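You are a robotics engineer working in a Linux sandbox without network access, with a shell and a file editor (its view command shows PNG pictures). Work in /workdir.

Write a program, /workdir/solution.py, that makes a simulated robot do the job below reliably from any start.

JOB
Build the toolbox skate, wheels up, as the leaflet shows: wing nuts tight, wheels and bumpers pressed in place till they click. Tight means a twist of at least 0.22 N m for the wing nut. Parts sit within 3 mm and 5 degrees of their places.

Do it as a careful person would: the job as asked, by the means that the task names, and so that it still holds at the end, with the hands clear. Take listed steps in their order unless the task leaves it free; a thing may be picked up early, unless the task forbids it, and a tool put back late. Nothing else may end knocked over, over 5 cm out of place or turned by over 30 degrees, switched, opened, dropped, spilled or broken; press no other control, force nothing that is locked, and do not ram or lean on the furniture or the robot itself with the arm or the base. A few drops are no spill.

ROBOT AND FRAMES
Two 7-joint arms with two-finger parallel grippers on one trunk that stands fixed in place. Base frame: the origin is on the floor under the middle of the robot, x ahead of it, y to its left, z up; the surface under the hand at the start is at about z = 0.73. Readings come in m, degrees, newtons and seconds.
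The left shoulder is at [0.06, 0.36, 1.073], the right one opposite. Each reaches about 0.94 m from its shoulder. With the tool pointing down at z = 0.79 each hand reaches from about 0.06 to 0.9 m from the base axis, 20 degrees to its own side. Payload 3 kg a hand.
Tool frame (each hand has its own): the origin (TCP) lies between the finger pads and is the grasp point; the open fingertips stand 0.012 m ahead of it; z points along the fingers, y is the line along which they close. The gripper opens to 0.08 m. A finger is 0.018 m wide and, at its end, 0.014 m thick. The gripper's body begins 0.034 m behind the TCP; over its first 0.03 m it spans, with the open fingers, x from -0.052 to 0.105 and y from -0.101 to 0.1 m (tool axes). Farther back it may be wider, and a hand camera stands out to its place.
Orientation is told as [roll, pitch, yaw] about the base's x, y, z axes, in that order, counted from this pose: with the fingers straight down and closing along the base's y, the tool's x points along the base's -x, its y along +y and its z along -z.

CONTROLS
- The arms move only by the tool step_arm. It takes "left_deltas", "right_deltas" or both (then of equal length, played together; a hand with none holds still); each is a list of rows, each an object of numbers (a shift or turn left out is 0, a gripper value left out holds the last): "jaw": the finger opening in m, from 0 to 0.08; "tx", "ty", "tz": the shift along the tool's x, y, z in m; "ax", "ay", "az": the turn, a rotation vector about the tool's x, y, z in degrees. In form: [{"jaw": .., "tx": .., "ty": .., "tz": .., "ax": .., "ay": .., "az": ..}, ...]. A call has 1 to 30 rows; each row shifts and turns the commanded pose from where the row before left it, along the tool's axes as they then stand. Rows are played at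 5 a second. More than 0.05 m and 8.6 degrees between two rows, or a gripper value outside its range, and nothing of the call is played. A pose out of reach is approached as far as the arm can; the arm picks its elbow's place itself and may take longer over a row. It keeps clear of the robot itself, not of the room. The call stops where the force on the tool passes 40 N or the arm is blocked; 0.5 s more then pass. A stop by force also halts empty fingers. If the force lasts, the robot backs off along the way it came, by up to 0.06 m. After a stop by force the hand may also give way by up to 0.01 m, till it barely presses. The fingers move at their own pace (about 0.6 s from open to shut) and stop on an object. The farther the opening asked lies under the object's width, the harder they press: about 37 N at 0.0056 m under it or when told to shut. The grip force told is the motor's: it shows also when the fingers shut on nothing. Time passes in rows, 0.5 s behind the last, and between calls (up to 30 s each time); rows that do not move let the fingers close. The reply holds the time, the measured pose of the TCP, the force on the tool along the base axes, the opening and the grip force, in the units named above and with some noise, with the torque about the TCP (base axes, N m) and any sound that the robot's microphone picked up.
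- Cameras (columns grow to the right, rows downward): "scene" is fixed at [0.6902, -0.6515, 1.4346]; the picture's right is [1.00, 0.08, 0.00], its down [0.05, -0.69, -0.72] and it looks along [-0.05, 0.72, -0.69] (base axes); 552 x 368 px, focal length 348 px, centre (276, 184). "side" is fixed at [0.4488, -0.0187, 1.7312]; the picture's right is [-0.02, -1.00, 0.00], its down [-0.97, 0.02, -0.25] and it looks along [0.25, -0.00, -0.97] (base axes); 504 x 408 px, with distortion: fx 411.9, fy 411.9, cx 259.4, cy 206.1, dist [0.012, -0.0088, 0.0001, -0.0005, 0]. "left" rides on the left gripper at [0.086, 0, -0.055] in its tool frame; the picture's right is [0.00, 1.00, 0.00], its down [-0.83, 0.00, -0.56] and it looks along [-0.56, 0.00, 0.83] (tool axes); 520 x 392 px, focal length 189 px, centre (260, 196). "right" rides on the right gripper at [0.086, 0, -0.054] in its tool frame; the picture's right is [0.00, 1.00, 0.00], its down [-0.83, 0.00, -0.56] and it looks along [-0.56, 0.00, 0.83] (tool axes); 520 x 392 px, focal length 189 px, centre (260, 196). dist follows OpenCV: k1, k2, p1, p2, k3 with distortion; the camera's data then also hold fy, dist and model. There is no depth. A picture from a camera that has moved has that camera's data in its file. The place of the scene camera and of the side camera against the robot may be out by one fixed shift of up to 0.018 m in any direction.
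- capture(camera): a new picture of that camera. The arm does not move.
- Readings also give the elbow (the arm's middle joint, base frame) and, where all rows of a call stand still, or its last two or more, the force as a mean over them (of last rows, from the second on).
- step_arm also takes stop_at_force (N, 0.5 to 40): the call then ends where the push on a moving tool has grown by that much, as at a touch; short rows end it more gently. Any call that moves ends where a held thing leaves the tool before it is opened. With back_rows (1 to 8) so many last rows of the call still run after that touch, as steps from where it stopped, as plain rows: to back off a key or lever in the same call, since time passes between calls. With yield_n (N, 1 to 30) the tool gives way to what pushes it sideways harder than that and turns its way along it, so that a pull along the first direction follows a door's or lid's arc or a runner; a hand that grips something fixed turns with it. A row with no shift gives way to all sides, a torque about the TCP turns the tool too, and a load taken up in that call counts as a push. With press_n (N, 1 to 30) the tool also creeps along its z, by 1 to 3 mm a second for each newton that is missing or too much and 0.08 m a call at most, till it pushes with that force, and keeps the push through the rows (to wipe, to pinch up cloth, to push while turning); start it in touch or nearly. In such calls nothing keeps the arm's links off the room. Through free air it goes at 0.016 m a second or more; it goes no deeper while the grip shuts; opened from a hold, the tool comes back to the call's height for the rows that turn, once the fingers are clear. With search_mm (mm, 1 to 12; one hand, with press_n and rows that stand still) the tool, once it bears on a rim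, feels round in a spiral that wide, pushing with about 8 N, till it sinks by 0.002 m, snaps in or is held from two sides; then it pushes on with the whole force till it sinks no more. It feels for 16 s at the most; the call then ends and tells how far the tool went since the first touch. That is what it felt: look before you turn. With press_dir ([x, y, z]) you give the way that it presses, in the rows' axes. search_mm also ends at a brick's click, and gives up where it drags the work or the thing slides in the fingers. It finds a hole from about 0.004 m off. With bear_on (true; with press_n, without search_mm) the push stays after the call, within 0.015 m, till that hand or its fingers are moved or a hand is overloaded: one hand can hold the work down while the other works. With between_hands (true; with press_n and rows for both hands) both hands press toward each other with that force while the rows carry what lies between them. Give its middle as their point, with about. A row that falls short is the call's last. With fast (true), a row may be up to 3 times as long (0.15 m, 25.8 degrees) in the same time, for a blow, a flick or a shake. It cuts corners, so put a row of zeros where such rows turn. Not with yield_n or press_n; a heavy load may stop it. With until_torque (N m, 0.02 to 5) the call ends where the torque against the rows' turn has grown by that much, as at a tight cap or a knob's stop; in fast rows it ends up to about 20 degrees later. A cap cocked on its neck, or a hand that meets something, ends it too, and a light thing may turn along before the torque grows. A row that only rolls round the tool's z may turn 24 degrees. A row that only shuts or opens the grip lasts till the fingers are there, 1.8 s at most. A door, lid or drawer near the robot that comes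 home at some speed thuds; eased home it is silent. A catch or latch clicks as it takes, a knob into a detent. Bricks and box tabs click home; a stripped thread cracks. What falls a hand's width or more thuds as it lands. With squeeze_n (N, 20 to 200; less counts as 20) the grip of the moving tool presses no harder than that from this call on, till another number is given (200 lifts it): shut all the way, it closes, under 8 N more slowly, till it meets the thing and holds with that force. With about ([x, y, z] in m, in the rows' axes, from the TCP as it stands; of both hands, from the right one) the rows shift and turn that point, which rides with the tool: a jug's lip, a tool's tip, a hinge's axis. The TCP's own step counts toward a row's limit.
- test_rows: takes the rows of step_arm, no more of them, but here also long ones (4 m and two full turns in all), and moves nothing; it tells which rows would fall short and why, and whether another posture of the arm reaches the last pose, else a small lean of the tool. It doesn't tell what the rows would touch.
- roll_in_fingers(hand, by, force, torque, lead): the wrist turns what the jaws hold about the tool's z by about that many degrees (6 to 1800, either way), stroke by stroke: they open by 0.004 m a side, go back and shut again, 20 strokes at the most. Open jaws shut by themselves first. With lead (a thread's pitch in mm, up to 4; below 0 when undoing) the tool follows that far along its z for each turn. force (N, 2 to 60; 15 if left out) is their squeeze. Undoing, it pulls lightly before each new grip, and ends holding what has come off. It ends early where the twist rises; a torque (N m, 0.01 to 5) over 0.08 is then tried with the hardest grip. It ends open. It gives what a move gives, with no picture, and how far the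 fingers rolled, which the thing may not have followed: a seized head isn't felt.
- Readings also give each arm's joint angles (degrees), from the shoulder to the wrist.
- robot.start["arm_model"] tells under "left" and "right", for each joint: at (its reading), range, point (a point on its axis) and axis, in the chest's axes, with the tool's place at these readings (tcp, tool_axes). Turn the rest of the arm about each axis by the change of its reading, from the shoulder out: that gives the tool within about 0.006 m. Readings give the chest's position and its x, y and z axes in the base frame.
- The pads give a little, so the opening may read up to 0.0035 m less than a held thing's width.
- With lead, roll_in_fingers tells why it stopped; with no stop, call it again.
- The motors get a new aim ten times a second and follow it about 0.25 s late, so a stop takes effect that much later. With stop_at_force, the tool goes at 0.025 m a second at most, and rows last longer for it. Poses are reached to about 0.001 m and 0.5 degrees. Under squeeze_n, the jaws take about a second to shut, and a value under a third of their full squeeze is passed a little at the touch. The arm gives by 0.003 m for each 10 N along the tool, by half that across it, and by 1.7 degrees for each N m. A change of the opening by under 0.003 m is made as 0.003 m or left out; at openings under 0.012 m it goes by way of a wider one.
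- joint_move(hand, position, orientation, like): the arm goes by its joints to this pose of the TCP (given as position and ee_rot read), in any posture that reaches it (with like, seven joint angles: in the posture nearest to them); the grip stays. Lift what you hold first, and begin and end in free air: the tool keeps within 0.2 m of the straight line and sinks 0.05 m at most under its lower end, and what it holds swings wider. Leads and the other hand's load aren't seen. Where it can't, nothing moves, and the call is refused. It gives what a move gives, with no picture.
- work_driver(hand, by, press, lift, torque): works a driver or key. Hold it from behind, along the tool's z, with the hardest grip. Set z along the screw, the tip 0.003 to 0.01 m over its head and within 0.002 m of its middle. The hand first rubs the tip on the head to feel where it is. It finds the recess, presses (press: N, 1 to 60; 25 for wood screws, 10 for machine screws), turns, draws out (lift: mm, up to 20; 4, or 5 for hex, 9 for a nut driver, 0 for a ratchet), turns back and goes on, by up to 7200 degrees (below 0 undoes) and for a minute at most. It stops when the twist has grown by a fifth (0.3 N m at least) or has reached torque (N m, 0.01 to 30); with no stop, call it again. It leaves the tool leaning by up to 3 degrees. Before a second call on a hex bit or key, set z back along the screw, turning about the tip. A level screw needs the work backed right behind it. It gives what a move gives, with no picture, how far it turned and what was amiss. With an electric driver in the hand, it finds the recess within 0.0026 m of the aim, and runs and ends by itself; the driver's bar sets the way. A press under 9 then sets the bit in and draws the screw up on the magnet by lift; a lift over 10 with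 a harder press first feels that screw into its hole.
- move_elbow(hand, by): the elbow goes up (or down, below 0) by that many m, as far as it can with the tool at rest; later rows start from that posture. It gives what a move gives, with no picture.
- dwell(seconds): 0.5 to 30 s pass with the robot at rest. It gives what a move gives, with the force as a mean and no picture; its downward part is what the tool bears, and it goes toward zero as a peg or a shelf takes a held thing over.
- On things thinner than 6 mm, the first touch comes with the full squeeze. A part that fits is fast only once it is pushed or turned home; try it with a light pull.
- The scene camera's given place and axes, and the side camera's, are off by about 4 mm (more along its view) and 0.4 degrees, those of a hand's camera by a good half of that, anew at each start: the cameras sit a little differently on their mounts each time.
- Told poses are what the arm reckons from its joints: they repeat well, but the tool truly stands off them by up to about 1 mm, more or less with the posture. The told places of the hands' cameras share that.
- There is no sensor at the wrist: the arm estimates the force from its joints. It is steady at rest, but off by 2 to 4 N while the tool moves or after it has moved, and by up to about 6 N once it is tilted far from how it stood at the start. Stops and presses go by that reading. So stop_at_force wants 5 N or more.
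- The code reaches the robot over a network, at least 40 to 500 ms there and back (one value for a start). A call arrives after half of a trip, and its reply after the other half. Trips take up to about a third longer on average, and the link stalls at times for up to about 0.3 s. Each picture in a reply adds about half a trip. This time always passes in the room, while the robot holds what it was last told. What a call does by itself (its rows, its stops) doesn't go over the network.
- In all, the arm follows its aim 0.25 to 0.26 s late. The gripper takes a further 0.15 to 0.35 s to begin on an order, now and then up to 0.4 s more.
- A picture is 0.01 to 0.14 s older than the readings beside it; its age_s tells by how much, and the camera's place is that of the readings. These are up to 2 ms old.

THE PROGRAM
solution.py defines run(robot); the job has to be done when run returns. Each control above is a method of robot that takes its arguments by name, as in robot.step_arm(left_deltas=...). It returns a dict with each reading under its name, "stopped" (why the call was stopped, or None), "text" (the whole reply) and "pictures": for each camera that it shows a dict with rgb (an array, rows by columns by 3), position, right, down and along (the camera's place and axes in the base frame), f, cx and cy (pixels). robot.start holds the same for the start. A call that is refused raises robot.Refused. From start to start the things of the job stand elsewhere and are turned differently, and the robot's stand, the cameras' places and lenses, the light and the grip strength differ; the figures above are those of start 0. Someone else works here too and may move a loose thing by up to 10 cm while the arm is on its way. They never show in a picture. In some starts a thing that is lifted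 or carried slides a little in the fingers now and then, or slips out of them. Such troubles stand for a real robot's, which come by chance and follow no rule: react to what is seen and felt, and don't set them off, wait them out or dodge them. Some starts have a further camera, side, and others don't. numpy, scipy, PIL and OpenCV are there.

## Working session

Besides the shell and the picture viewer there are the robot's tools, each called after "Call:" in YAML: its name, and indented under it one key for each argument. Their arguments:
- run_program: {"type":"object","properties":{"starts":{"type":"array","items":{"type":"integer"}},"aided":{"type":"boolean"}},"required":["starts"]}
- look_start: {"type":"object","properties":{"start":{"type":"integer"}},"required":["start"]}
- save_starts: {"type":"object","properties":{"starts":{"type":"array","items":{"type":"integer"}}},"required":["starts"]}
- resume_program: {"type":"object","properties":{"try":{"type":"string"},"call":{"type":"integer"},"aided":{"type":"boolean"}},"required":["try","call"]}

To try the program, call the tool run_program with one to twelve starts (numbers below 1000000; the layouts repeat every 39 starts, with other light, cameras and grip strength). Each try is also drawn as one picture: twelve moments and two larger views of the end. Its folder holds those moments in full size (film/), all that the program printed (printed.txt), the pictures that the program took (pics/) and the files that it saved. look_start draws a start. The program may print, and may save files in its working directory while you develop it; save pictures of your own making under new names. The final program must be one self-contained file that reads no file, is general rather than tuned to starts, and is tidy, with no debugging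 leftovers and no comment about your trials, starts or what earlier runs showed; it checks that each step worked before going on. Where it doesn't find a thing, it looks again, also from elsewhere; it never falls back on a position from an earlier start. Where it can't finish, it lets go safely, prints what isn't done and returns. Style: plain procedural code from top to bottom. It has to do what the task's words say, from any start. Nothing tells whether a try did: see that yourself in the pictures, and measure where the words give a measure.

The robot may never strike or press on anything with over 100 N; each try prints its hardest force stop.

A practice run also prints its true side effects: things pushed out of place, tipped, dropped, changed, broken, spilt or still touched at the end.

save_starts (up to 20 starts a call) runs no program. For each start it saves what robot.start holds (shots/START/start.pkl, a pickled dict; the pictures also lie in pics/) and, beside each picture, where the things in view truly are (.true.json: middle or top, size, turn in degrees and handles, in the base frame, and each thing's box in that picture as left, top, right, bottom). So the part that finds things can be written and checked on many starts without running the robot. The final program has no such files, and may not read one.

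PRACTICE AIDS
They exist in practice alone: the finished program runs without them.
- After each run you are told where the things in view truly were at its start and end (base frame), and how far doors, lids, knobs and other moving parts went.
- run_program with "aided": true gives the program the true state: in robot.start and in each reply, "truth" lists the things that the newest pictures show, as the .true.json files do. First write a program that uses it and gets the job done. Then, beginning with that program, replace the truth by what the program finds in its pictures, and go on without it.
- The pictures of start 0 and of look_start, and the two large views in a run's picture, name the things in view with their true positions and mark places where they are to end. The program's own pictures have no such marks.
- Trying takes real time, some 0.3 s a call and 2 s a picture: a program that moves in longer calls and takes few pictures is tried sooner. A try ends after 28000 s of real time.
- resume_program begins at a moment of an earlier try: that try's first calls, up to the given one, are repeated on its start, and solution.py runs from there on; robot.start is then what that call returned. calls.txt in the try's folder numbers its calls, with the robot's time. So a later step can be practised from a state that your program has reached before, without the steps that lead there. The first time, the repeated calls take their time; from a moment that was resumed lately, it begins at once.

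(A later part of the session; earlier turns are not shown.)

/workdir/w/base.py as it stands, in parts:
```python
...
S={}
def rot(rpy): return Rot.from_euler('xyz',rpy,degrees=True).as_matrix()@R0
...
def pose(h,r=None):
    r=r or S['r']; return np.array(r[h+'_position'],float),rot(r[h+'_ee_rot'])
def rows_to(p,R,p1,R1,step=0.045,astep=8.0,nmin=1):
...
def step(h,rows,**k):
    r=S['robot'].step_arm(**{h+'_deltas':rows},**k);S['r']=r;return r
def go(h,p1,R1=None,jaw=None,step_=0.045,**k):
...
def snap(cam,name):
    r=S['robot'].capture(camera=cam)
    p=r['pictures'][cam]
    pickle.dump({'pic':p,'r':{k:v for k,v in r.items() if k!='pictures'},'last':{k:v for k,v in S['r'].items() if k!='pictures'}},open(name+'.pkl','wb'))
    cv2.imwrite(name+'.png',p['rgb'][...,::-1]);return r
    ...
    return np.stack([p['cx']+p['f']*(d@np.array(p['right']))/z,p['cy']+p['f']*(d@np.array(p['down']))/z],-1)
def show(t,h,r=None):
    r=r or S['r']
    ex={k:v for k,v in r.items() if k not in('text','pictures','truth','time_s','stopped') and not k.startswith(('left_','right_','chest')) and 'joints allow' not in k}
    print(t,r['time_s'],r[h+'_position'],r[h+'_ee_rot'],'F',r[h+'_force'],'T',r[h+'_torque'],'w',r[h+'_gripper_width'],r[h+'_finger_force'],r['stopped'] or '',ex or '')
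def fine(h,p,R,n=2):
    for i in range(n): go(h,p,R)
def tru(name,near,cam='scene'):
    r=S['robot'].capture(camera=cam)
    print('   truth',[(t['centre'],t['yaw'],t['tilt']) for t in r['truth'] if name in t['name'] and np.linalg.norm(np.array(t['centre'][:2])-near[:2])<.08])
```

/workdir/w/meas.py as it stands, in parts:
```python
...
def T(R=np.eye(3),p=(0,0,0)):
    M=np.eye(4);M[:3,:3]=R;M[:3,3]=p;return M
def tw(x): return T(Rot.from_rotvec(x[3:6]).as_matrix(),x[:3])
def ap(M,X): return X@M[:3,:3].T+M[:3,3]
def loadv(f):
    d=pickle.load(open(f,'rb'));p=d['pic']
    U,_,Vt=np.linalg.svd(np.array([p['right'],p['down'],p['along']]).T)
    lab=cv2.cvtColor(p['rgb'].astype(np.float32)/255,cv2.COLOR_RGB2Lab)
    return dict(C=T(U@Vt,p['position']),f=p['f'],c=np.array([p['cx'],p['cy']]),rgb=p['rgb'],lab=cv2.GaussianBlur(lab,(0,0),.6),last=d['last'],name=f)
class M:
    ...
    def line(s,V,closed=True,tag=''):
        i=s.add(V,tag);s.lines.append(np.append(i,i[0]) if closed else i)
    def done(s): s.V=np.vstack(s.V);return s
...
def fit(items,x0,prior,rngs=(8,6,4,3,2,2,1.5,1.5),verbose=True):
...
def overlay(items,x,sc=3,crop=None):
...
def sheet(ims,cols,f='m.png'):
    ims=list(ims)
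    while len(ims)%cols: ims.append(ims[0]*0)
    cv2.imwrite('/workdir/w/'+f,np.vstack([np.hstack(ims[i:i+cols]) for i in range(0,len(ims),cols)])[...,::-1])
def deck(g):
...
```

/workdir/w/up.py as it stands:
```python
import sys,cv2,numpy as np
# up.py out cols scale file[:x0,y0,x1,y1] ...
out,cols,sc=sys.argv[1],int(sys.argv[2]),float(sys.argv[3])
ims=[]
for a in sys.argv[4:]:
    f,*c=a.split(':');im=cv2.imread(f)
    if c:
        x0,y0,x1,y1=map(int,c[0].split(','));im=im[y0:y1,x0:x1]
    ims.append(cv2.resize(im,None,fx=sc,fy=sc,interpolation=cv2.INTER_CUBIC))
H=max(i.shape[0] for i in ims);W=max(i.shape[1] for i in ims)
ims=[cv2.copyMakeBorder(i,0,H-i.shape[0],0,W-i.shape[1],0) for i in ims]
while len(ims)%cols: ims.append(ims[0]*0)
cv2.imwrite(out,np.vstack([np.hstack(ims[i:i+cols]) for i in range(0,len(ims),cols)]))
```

View /workdir/w/m.png

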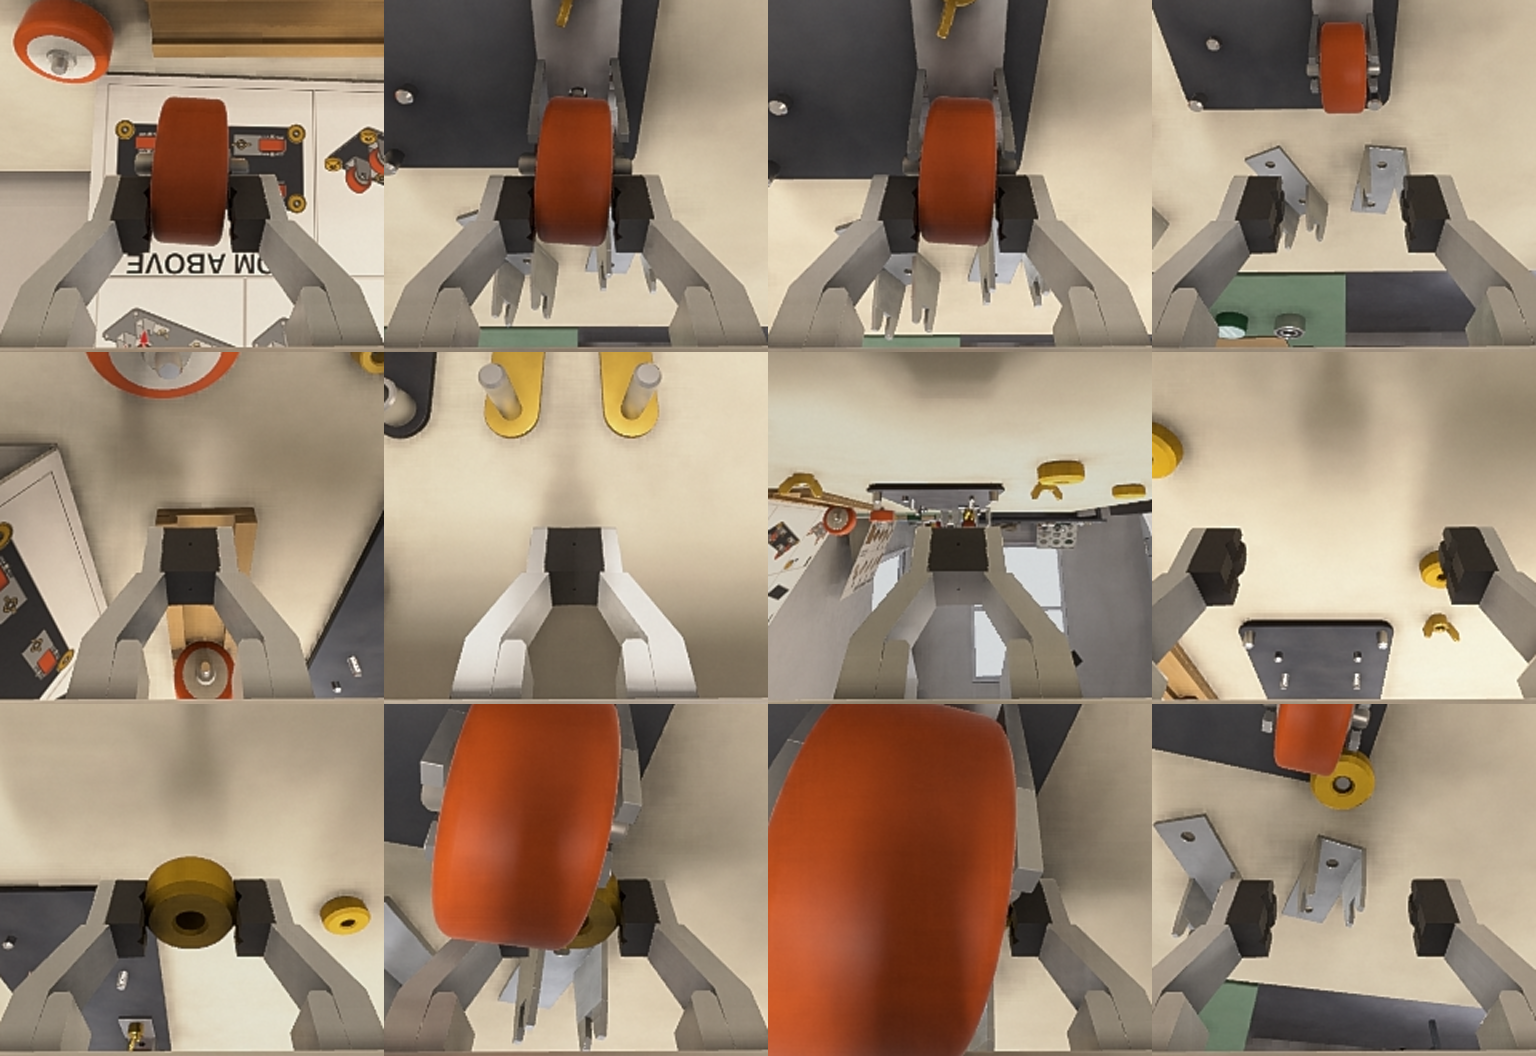

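```bash
cd /workdir; python3 - <<'E'
s=open('w/base.py').read()
a=s.index("def show");b=s.index("def fine")
s=s[:a]+'''def show(t,h,r=None):
    r=r or S['r']
    ex=[l[:170] for l in r['text'].split('\\n') if not l.startswith(('left_','right_','chest','time_s','stops so')) and 'joints allow' not in l]
    print(t,r[h+'_position'],r[h+'_ee_rot'],'F',r[h+'_force'],'w',r[h+'_gripper_width'],r[h+'_finger_force'],ex or '',{k for k in r if not k.startswith(('left','right','chest','time_s','stop','text','pict','truth'))} or '')
'''+s[b:]
open('w/base.py','w').write(s)
E
cat w/base.py > solution.py; cat >> solution.py <<'E'
def run(robot):
    S['robot']=robot;S['r']=robot.step_arm(right_deltas=[{}])
    h='right'
    go(h,[0.6037,0.095,0.86])
    c=np.array([0.8211,-0.068,0.760]);R=rot([0,-20,1])
    go(h,c+[-.02,0,.1],R,jaw=0.045)
    fine(h,c-0.021*R[:,2],R)
    step(h,[dict(jaw=0.0)],squeeze_n=200);show('grip',h)
    go(h,c+[-.02,0,.09])
    t=np.array([0.6034,0.1526,0.738+.0345]);R=rot([0,0,90])
    go(h,t+[0,0,.08],R);fine(h,t+[0,0,.021+.014],R);tru('skate',t,h)
    for i in range(11):
        step(h,[dict(tz=.002),{},{}]);show('in',h)
        if S['r'][h+'_force'][2]>28:break
    snap(h,'w2');tru('skate',t,h)
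    for i in range(6):
        step(h,[dict(tz=-.003),{},{}]);show('out',h)
        if S['r'][h+'_force'][2]<-7:break
    step(h,[dict(tz=.002)]);show('back',h)
    step(h,[dict(jaw=0.04)]);show('open',h);go(h,t+[0,0,.1]);snap(h,'w3');tru('skate',t,h)
    c=np.array([0.829,-0.1375,0.750]);R=rot([0,-15,-15])
    go(h,c+[-.03,0,.1],R,jaw=0.060);go(h,c+[0,0,.05],R);fine(h,c+[0,0,.004],R);show('at',h)
    step(h,[dict(jaw=0.0)]);show('grip',h)
    go(h,c+[0,0,.05]);snap(h,'w4')
    c=np.array([0.62,-0.35,0.750])
    go(h,c+[0,0,.05]);go(h,c+[0,0,.010]);p,R=pose(h);step(h,rows_to(p,R,p-[0,0,.008],R,.001),stop_at_force=5);show('set',h)
    step(h,[dict(jaw=0.066)]);go(h,c+[0,0,.06]);tru('skate',c,h)
    R=rot([0,50,90]);go(h,c+[0,0,.06],R);snap(h,'w5');fine(h,c,R);show('at',h)
    step(h,[dict(jaw=0.0)]);show('grip',h)
    go(h,c+[0,0,.04]);snap(h,'w6')
    R=rot([0,-40,90]);go(h,c+[0,0,.04],R);snap(h,'w7');tru('skate',c,h);go(h,c+[0,0,.009],R)
    p,_=pose(h);step(h,rows_to(p,R,p-[0,0,.006],R,.001),stop_at_force=5);show('set',h)
    step(h,[dict(jaw=0.066)]);tru('skate',c,h);go(h,c+[0,0,.07]);tru('skate',c,h);go(h,c+[0,0,.07],rot([0,0,90]));tru('skate',c,h);snap(h,'w8')
    robot.dwell(seconds=5);tru('skate',c,h)
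    c=np.array([0.543,-0.222,0.730]);R=rot([0,0,90])
    go(h,c+[0,0,.1],R,jaw=.05);fine(h,c+[0,0,.0145],R);step(h,[dict(jaw=0.032)]);show('grip',h)
    go(h,c+[0,0,.09]);snap(h,'b0')
    t=np.array([0.6447-.063,0.0396+.158,0.738]);R=rot([0,0,105])
    go(h,t+[0,0,.09],R);fine(h,t+[0,0,.0145+.014],R);tru('bumper',t,h)
    for i in range(14):
        step(h,[dict(tz=.002),{},{}]);show('in',h)
        if S['r'][h+'_force'][2]>28:break
    step(h,[dict(jaw=0.045)]);show('open',h);go(h,t+[0,0,.1]);snap(h,'b3');tru('bumper',t,h)
E
```

```text
(no output)
```

Call:
resume_program:
  try: "005_start0"
  call: 52
  aided: true

```text
start 0: the program ran to its end; ended at 436 s after 95 calls; force stops 0; side effects: none; picture: runs/008_start0/film.png
truly, at the start (base frame, m): wheel fork middle [0.817, 0.33, 0.751], turned 14.0 degrees; wheel fork middle [0.508, 0.025, 0.751], turned -15.0 degrees; wheel fork middle [0.571, 0.301, 0.751], turned 173.0 degrees; wheel fork middle [0.653, 0.303, 0.751], turned 26.0 degrees; wing nut middle [0.529, -0.132, 0.739], turned -15.0 degrees; wing nut middle [0.891, -0.244, 0.739], turned 138.0 degrees; wing nut middle [0.499, -0.08, 0.739], turned -167.0 degrees; wing nut middle [0.756, -0.184, 0.739], turned 133.0 degrees; skate wheel middle [0.786, 0.222, 0.75], turned 73.0 degrees; skate wheel middle [0.819, 0.072, 0.76], turned -89.0 degrees; skate wheel middle [0.829, -0.137, 0.75], turned -110.0 degrees; skate wheel middle [0.821, -0.068, 0.76], turned -89.0 degrees; corner bumper middle [0.728, -0.335, 0.737], turned -17.0 degrees; corner bumper middle [0.425, -0.099, 0.737], turned 170.0 degrees; corner bumper middle [0.543, -0.222, 0.737], turned 166.0 degrees; corner bumper middle [0.793, -0.243,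 0.737], turned -131.0 degrees
truly, at the end (base frame, m): wheel fork middle [0.817, 0.33, 0.751], turned 14.0 degrees; wheel fork middle [0.603, 0.127, 0.759], turned 1.0 degrees; wheel fork middle [0.571, 0.301, 0.751], turned 173.0 degrees; wheel fork middle [0.653, 0.303, 0.751], turned 26.0 degrees; wing nut middle [0.529, -0.132, 0.739], turned -15.0 degrees; wing nut middle [0.891, -0.244, 0.739], turned 138.0 degrees; wing nut middle [0.603, 0.095, 0.751], turned -111.0 degrees; wing nut middle [0.756, -0.184, 0.739], turned 133.0 degrees; skate wheel middle [0.786, 0.222, 0.75], turned 73.0 degrees; skate wheel middle [0.819, 0.072, 0.76], turned -89.0 degrees; skate wheel middle [0.848, -0.203, 0.749], turned 92.0 degrees; skate wheel middle [0.603, 0.153, 0.773], turned 0.0 degrees; corner bumper middle [0.728, -0.335, 0.737], turned -17.0 degrees; corner bumper middle [0.425, -0.099, 0.737], turned 170.0 degrees; corner bumper middle [0.581, 0.198, 0.745], turned -180.0 degrees; corner bumper middle [0.793, -0.243, 0.737], turned -131.0 degrees
1, 0.1, 90.1] F [0.0, 2.0, -2.5] w 0.0248 36.8  
out [0.6034, 0.152, 0.7946] [0.2, 0.1, 90.1] F [1.0, 3.5, -8.1] w 0.0248 37.0  
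back [0.6034, 0.152, 0.7946] [0.1, 0.0, 90.1] F [-0.9, 1.1, -4.4] w 0.0248 37.3  
open [0.6035, 0.152, 0.7947] [0.2, 0.0, 90.1] F [2.3, 1.2, -2.5] w 0.0398 0.1  
   truth [([0.603, 0.153, 0.773], 0.0, 16)]
at [0.8291, -0.1376, 0.7528] [0.3, -14.8, -14.8] F [1.0, 1.0, -0.3] w 0.0598 0.0  
grip [0.8289, -0.1371, 0.7528] [0.1, -14.8, -14.8] F [1.2, 1.6, -0.6] w 0.0 29.0  
set [0.62, -0.3505, 0.7508] [0.2, -15.0, -14.8] F [1.8, 2.4, -0.8] w 0.0 29.2  
   truth []
at [0.62, -0.35, 0.7492] [-0.1, 50.0, 90.0] F [3.6, 0.3, -2.0] w 0.0661 0.1  
grip [0.6201, -0.35, 0.7493] [-0.1, 50.0, 90.0] F [3.7, 0.2, -2.0] w 0.0 28.1  
   truth []
set [0.6199, -0.3509, 0.7545] [-0.2, -40.2, 90.1] F [1.1, 0.1, -1.2] w 0.0 28.1 ["stopped in row 7 (right hand): the force on the tool changed by as much as was asked; the commanded pose now lies on the row's line, as far along as the tool got"] 
   truth []
   truth []
   truth []
   truth []
grip [0.5421, -0.2214, 0.7445] [-0.4, -0.1, 89.8] F [3.2, 1.7, -1.5] w 0.0316 7.4  
   truth [([0.581, 0.197, 0.759], -179.0, 0)]
in [0.5815, 0.1974, 0.7647] [0.1, -0.2, 105.4] F [1.5, 0.6, -1.2] w 0.0316 6.6  
in [0.5817, 0.1973, 0.7626] [0.1, -0.2, 105.4] F [1.3, 0.7, -0.4] w 0.0316 7.2  
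in [0.5817, 0.1975, 0.7624] [0.1, -0.2, 105.4] F [0.1, -0.2, 2.9] w 0.0316 7.1  
in [0.5815, 0.1978, 0.7622] [0.1, -0.2, 105.4] F [-1.8, -1.9, 6.6] w 0.0316 7.5  
in [0.5813, 0.1983, 0.7615] [0.1, -0.3, 105.4] F [-1.6, -0.1, 7.4] w 0.0316 6.7  
in [0.581, 0.1975, 0.7539] [-0.3, -0.1, 105.4] F [2.7, 2.6, -1.5] w 0.0325 11.4  
in [0.581, 0.1976, 0.7527] [-0.3, -0.1, 105.4] F [2.2, 2.2, -0.1] w 0.0323 36.4  
in [0.5811, 0.1978, 0.7525] [-0.3, -0.1, 105.4] F [1.7, 1.5, 2.7] w 0.0323 35.6  
in [0.5811, 0.198, 0.7525] [-0.3, -0.1, 105.4] F [-0.5, -0.5, 6.8] w 0.0323 36.2  
in [0.5811, 0.198, 0.7524] [-0.3, -0.1, 105.4] F [-2.1, -2.6, 10.6] w 0.0323 36.7  
in [0.5811, 0.198, 0.7523] [-0.3, -0.1, 105.4] F [-4.0, -4.4, 14.6] w 0.0323 35.7  
in [0.5809, 0.1977, 0.7513] [-0.2, -0.1, 105.4] F [-6.0, -5.5, 16.2] w 0.0323 36.4 ['heard: snap'] {'heard'}
in [0.5809, 0.1978, 0.7513] [-0.3, -0.2, 105.4] F [-6.9, -6.9, 19.8] w 0.0323 36.1  
in [0.581, 0.1978, 0.7512] [-0.4, -0.2, 105.4] F [-8.5, -9.0, 23.5] w 0.0323 36.0  
open [0.5809, 0.1978, 0.7512] [-0.3, -0.2, 105.5] F [1.8, 2.4, -1.0] w 0.0451 0.0  
   truth [([0.581, 0.198, 0.745], -180.0, 0)]
```

```bash
cd /workdir/runs/008_start0; head -40 printed.txt | cut -c1-230; python3 ../../w/up.py ../../w/m.png 4 1.4 $(for f in w4 w6 w7 w8; do echo $f.png:130,120,390,360; done)
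```

```text
grip [0.8138, -0.0679, 0.7801] [0.0, -20.2, 1.0] F [1.0, 1.0, -1.5] w 0.0248 37.2  
   truth [([0.603, 0.153, 0.786], -2.0, 20)]
in [0.6038, 0.1526, 0.8051] [-0.1, 0.1, 90.0] F [2.8, 2.2, -1.8] w 0.0248 37.1  
in [0.6036, 0.1528, 0.803] [-0.1, 0.1, 90.0] F [0.5, 1.6, -2.0] w 0.0248 37.0  
in [0.6036, 0.1528, 0.8018] [-0.1, 0.1, 90.0] F [1.3, 1.6, -1.6] w 0.0248 36.8  
in [0.6034, 0.1533, 0.8] [-0.2, 0.0, 90.1] F [1.4, 4.1, -1.3] w 0.0248 37.6  
in [0.6036, 0.1531, 0.7993] [0.0, -0.1, 90.3] F [-2.0, 3.3, 1.6] w 0.0248 37.3  
in [0.6035, 0.153, 0.7992] [-0.1, -0.2, 90.4] F [-1.1, 2.8, 5.1] w 0.0248 36.9  
in [0.6036, 0.1529, 0.799] [0.0, -0.2, 90.6] F [-2.1, 1.7, 8.4] w 0.0248 36.9  
in [0.6033, 0.152, 0.7944] [0.0, 0.0, 90.2] F [-0.2, -0.1, 2.3] w 0.0249 36.8 ['heard: snap'] {'heard'}
in [0.6033, 0.152, 0.7945] [0.0, 0.1, 90.2] F [-2.7, -1.6, 6.8] w 0.0249 37.2  
in [0.6034, 0.152, 0.7945] [0.0, 0.0, 90.2] F [-4.3, -2.9, 10.2] w 0.0248 36.6  
in [0.6034, 0.152, 0.7945] [0.1, 0.0, 90.1] F [-9.6, -7.1, 17.6] w 0.0248 37.2  
   truth [([0.603, 0.153, 0.773], 0.0, 16)]
out [0.6034, 0.152, 0.7944] [0.1, 0.0, 90.1] F [-6.6, -4.5, 11.3] w 0.0249 37.4  
out [0.6034, 0.152, 0.7945] [0.0, 0.1, 90.1] F [-2.3, -0.8, 4.0] w 0.0248 37.1  
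out [0.6034, 0.152, 0.7945] [0.1, 0.1, 90.1] F [0.0, 2.0, -2.5] w 0.0248 36.8  
out [0.6034, 0.152, 0.7946] [0.2, 0.1, 90.1] F [1.0, 3.5, -8.1] w 0.0248 37.0  
back [0.6034, 0.152, 0.7946] [0.1, 0.0, 90.1] F [-0.9, 1.1, -4.4] w 0.0248 37.3  
open [0.6035, 0.152, 0.7947] [0.2, 0.0, 90.1] F [2.3, 1.2, -2.5] w 0.0398 0.1  
   truth [([0.603, 0.153, 0.773], 0.0, 16)]
at [0.8291, -0.1376, 0.7528] [0.3, -14.8, -14.8] F [1.0, 1.0, -0.3] w 0.0598 0.0  
grip [0.8289, -0.1371, 0.7528] [0.1, -14.8, -14.8] F [1.2, 1.6, -0.6] w 0.0 29.0  
set [0.62, -0.3505, 0.7508] [0.2, -15.0, -14.8] F [1.8, 2.4, -0.8] w 0.0 29.2  
   truth []
at [0.62, -0.35, 0.7492] [-0.1, 50.0, 90.0] F [3.6, 0.3, -2.0] w 0.0661 0.1  
grip [0.6201, -0.35, 0.7493] [-0.1, 50.0, 90.0] F [3.7, 0.2, -2.0] w 0.0 28.1  
   truth []
set [0.6199, -0.3509, 0.7545] [-0.2, -40.2, 90.1] F [1.1, 0.1, -1.2] w 0.0 28.1 ["stopped in row 7 (right hand): the force on the tool changed by as much as was asked; the commanded pose now lies on the row's line, as far along as
   truth []
   truth []
   truth []
   truth []
grip [0.5421, -0.2214, 0.7445] [-0.4, -0.1, 89.8] F [3.2, 1.7, -1.5] w 0.0316 7.4  
   truth [([0.581, 0.197, 0.759], -179.0, 0)]
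in [0.5815, 0.1974, 0.7647] [0.1, -0.2, 105.4] F [1.5, 0.6, -1.2] w 0.0316 6.6  
in [0.5817, 0.1973, 0.7626] [0.1, -0.2, 105.4] F [1.3, 0.7, -0.4] w 0.0316 7.2  
in [0.5817, 0.1975, 0.7624] [0.1, -0.2, 105.4] F [0.1, -0.2, 2.9] w 0.0316 7.1  
in [0.5815, 0.1978, 0.7622] [0.1, -0.2, 105.4] F [-1.8, -1.9, 6.6] w 0.0316 7.5  
in [0.5813, 0.1983, 0.7615] [0.1, -0.3, 105.4] F [-1.6, -0.1, 7.4] w 0.0316 6.7  
```

View /workdir/w/m.png

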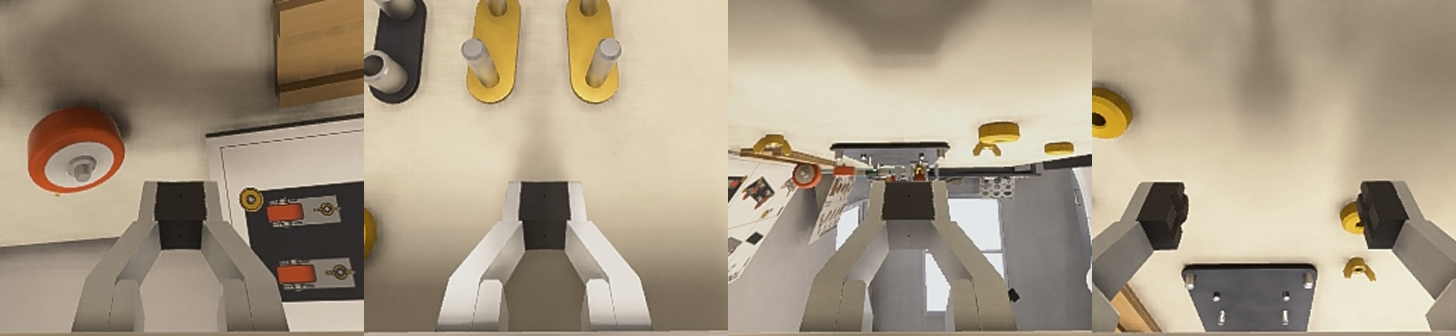

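```bash
cd /workdir/w; cat > meas3.py <<'E'
import meas
from meas import *
np.set_printoptions(suppress=True,linewidth=150)
vs=[loadv(f'../runs/004_start0/deck{i}.pkl') for i in range(8)]+[loadv(f'../runs/003_start0/obj{i}.pkl') for i in range(3)]
g=np.array([170,75,12,4,55,41,13.4,4,113,8,3.6,158,63,12,5])/1000
for off in (0.5,0):
    meas.OFF=off
    def mk(v):
        def fn(x):
            m=deck(x[11:]);P=T(Rot.from_euler('z',np.pi/2+x[9]).as_matrix(),x[6:9])
            return m,ap(np.linalg.inv(v['C']@tw(x[:6]))@P,m.V),1+x[10]
        return fn
    items=[(v,mk(v),.003,True) for v in vs]
    for zp in (.01,1e-5):
        x,s=fit(items,np.r_[np.zeros(6),.6456,.0396,.738,0,0,g],np.r_[[.003]*3,[.005]*3,.02,.02,zp,.05,1e-6,[1e-6]*3,.002,1e-6,1e-6,.002,.002,1e-6,.002,.002,1e-6,1e-6,.002,.002],(6,5,4,3,2,2,1.5))
        print(off,(x*1000).round(2))
    if off==.5: np.save('xdeck.npy',x);xd=x
meas.OFF=.5
# mount
for v in vs[:3]:
    p,R=pose('right',v['last']);print((np.linalg.inv(T(R,p))@v['C']).round(4)[:3].ravel())
def pads(g,w):
    x1,x2,a,b,zt,zr,o,px,pz=g;m=M()
    for s in(1,-1):
        y=w/2
        m.line([(x1,s*(y+.002),zt),(x1,s*(y+a),zt),(x2,s*(y+b),zr),(-x2,s*(y+b),zr),(-x2,s*(y+.002),zr)],False)
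    return m.done()
vs=[loadv(f'../runs/{f}.pkl') for f in ['008_start0/w4','008_start0/w6','008_start0/w8','008_start0/b3','008_start0/w3','003_start0/obj6','004_start0/fork1','004_start0/nut3']]
Cn=T(np.array([[0,1,0],[-.8269,0,-.5624],[-.5624,0,.8269]]).T,[0.086,0,-0.0545])
Ms=[]
for v in vs:
    p,R=pose('right',v['last']);Ms.append(np.linalg.inv(T(R,p))@v['C'])
Mm=T(Rot.from_matrix([m[:3,:3] for m in Ms]).mean().as_matrix(),np.median([m[:3,3] for m in Ms],0));print(Mm)
def mk2(v):
    def fn(x):
        m=pads(x[3:],v['last']['right_gripper_width']);return m,ap(np.linalg.inv(Mm@tw(xd[:6]))@tw(np.r_[0,x[0],0,x[1],0,x[2]]),m.V),1
    return fn
items=[(v,mk2(v),.0007,False) for v in vs]
x,s=fit(items,np.r_[0,0,0,.009,.009,.009,.011,.012,-.008,0,0,0],np.r_[.002,.005,.005,[.003]*9],(6,5,4,3,2,2,1.5));print((x*1000).round(2),(s*1000).round(2))
sheet([i[700:1000,400:1160] for i in overlay(items[::2],x,3)],2)
E
python3 meas3.py
```

```text
n 3850 med 0.152
0.5 [  0.82   1.18   0.97   0.95   0.25   0.84 645.62  39.61 739.32   0.71  -0.   170.    75.    12.     3.1   55.    41.    13.45   3.95 113.     8.34
   3.44 158.    63.    12.32   4.95]
n 3857 med 0.171
0.5 [  0.88   0.22   2.15  -0.7    0.17   0.54 645.6   39.61 738.     1.08   0.   170.    75.    12.     2.11  55.    41.    13.56   3.96 113.     8.55
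   3.39 158.    63.    12.41   4.94]
n 3839 med 0.158
0 [  1.09   1.37   0.8   -0.76   1.23   0.91 645.64  39.65 739.44   0.53  -0.   170.    75.    12.     3.1   55.    41.    13.44   3.92 113.     8.41
   3.38 158.    63.    12.38   4.92]
n 3861 med 0.174
0 [  1.15   0.35   2.09  -2.46   1.15   0.52 645.62  39.65 738.     0.93   0.   170.    75.    12.     1.83  55.    41.    13.54   3.97 113.     8.62
   3.34 158.    63.    12.46   4.91]
[-0.0011 -0.826  -0.5637  0.0859  1.     -0.0027  0.002  -0.0009 -0.0032 -0.5637  0.826  -0.0545]
[ 0.0004 -0.8285 -0.5599  0.0855  1.      0.      0.0007 -0.0004 -0.0006 -0.5599  0.8285 -0.0564]
[-0.0045 -0.8263 -0.5632  0.0862  1.     -0.0035 -0.0028 -0.      0.0004 -0.5632  0.8263 -0.0556]
[[-0.00095941 -0.82666403 -0.562695    0.08580575]
 [ 0.99999951 -0.00093012 -0.00033858 -0.00028333]
 [-0.00024348 -0.56269505  0.82666452 -0.05589316]
 [ 0.          0.          0.          1.        ]]
n 1008 med 0.099
[ 0.07  2.68 -1.74  9.59  7.65  8.94 10.31  8.23 -6.71  0.    0.    0.  ] [0.06 1.9  2.66 0.52 0.2  0.29 0.11 0.44 0.1  3.   3.   3.  ]
```

View /workdir/w/m.png

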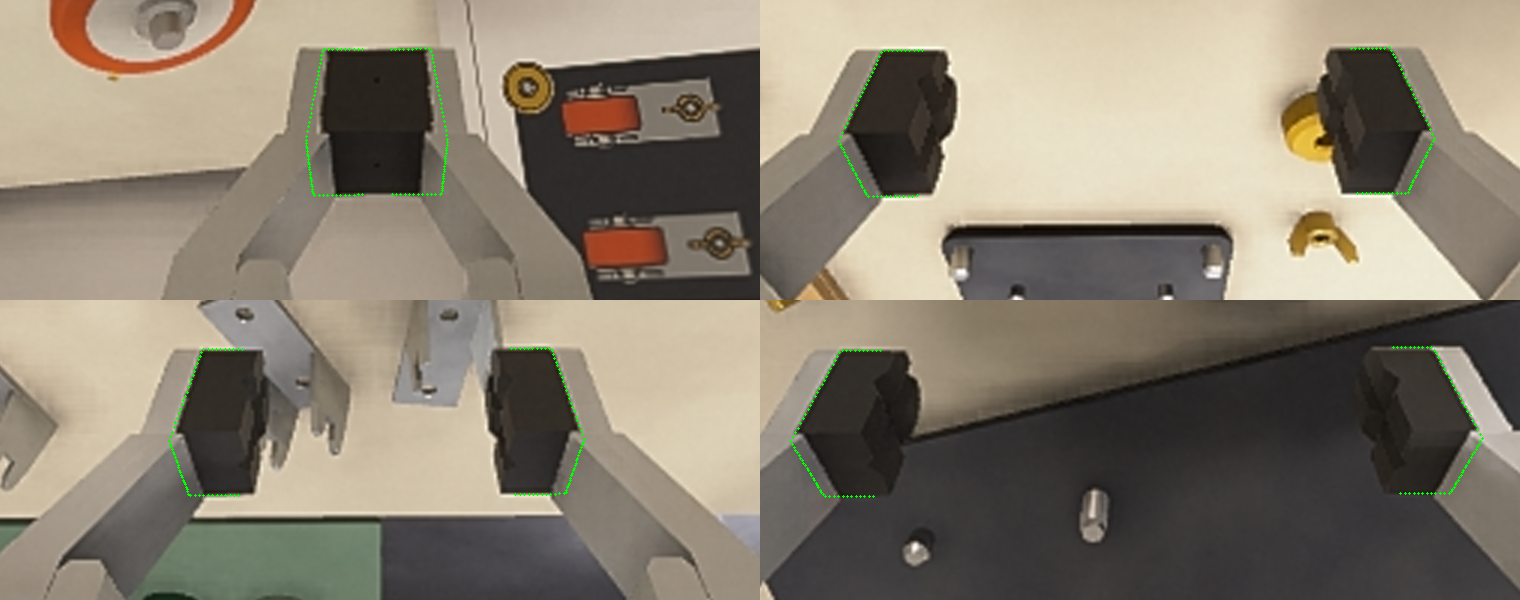

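```bash
cd /workdir; ls; ls w runs shots | head -100; cat w/base.py; wc w/*.py
```

```text
pics
runs
shots
solution.py
start0
w
runs:
003_start0
004_start0
005_start0
006_start0
007_start0
008_start0

shots:
0
1
10
11
12
13
14
15
16
17
18
19
2
20
21
22
23
24
25
26
27
28
29
3
30
31
32
33
34
35
36
37
38
4
5
6
7
8
9

w:
base.py
bird.py
m.png
m2.png
meas.py
meas2.py
meas3.py
mont.py
t.py
up.py
xdeck.npy
import numpy as np, cv2, pickle, json, os
from scipy.spatial.transform import Rotation as Rot
R0=np.diag([-1.,1,-1])
S={}
def rot(rpy): return Rot.from_euler('xyz',rpy,degrees=True).as_matrix()@R0
def rpy(R): return Rot.from_matrix(R@R0).as_euler('xyz',degrees=True)
def pose(h,r=None):
    r=r or S['r']; return np.array(r[h+'_position'],float),rot(r[h+'_ee_rot'])
def rows_to(p,R,p1,R1,step=0.045,astep=8.0,nmin=1):
    rv=Rot.from_matrix(R.T@R1).as_rotvec(degrees=True)
    n=int(max(nmin,np.ceil(np.linalg.norm(p1-p)/step),np.ceil(np.linalg.norm(rv)/astep)))
    out=[];Rc=R.copy();dR=Rot.from_rotvec(rv/n,degrees=True).as_matrix()
    for i in range(n):
        t=Rc.T@(p1-p)/n
        out.append(dict(tx=float(t[0]),ty=float(t[1]),tz=float(t[2]),ax=float(rv[0]/n),ay=float(rv[1]/n),az=float(rv[2]/n)))
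        Rc=Rc@dR
    return out
def step(h,rows,**k):
    r=S['robot'].step_arm(**{h+'_deltas':rows},**k);S['r']=r;return r
def go(h,p1,R1=None,jaw=None,step_=0.045,**k):
    p,R=pose(h)
    if R1 is None:R1=R
    rows=rows_to(p,R,np.array(p1,float),R1,step_)
    if jaw is not None: rows[0]['jaw']=jaw
    for i in range(0,len(rows),30):
        r=step(h,rows[i:i+30],**k)
        if r['stopped']: print('STOP',r['stopped']);break
    return r
def snap(cam,name):
    r=S['robot'].capture(camera=cam)
    p=r['pictures'][cam]
    pickle.dump({'pic':p,'r':{k:v for k,v in r.items() if k!='pictures'},'last':{k:v for k,v in S['r'].items() if k!='pictures'}},open(name+'.pkl','wb'))
    cv2.imwrite(name+'.png',p['rgb'][...,::-1]);return r
CAMOFF=np.array([0.086,0,-0.055]);CAMDIR=np.array([-0.5624,0,0.8269])
def look(h,target,dist,R):
    c=np.array(target)-dist*(R@CAMDIR)
    return go(h,c-R@CAMOFF,R)
def ray(p,u,v):
    return np.array(p['along'])+(u-p['cx'])/p['f']*np.array(p['right'])+(v-p['cy'])/p['f']*np.array(p['down'])
def onz(p,u,v,z):
    d=ray(p,u,v);o=np.array(p['position']);return o+d*(z-o[2])/d[2]
def tri(obs):
    A=np.zeros((3,3));b=np.zeros(3)
    for p,u,v in obs:
        d=ray(p,u,v);d/=np.linalg.norm(d);M=np.eye(3)-np.outer(d,d);A+=M;b+=M@np.array(p['position'])
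    return np.linalg.solve(A,b)
def proj(p,X):
    d=np.array(X)-np.array(p['position']);z=d@np.array(p['along'])
    return np.stack([p['cx']+p['f']*(d@np.array(p['right']))/z,p['cy']+p['f']*(d@np.array(p['down']))/z],-1)
def show(t,h,r=None):
    r=r or S['r']
    ex=[l[:170] for l in r['text'].split('\n') if not l.startswith(('left_','right_','chest','time_s','stops so')) and 'joints allow' not in l]
    print(t,r[h+'_position'],r[h+'_ee_rot'],'F',r[h+'_force'],'w',r[h+'_gripper_width'],r[h+'_finger_force'],ex or '',{k for k in r if not k.startswith(('left','right','chest','time_s','stop','text','pict','truth'))} or '')
def fine(h,p,R,n=2):
    for i in range(n): go(h,p,R)
def tru(name,near,cam='scene'):
    r=S['robot'].capture(camera=cam)
    print('   truth',[(t['centre'],t['yaw'],t['tilt']) for t in r['truth'] if name in t['name'] and np.linalg.norm(np.array(t['centre'][:2])-near[:2])<.08])
   58   175  3010 w/base.py
   16    35   834 w/bird.py
  119   279  6489 w/meas.py
   47   127  3134 w/meas2.py
   40   103  2107 w/meas3.py
   13    63   646 w/mont.py
   12    46   612 w/t.py
   13    44   618 w/up.py
  318   872 17450 total
```

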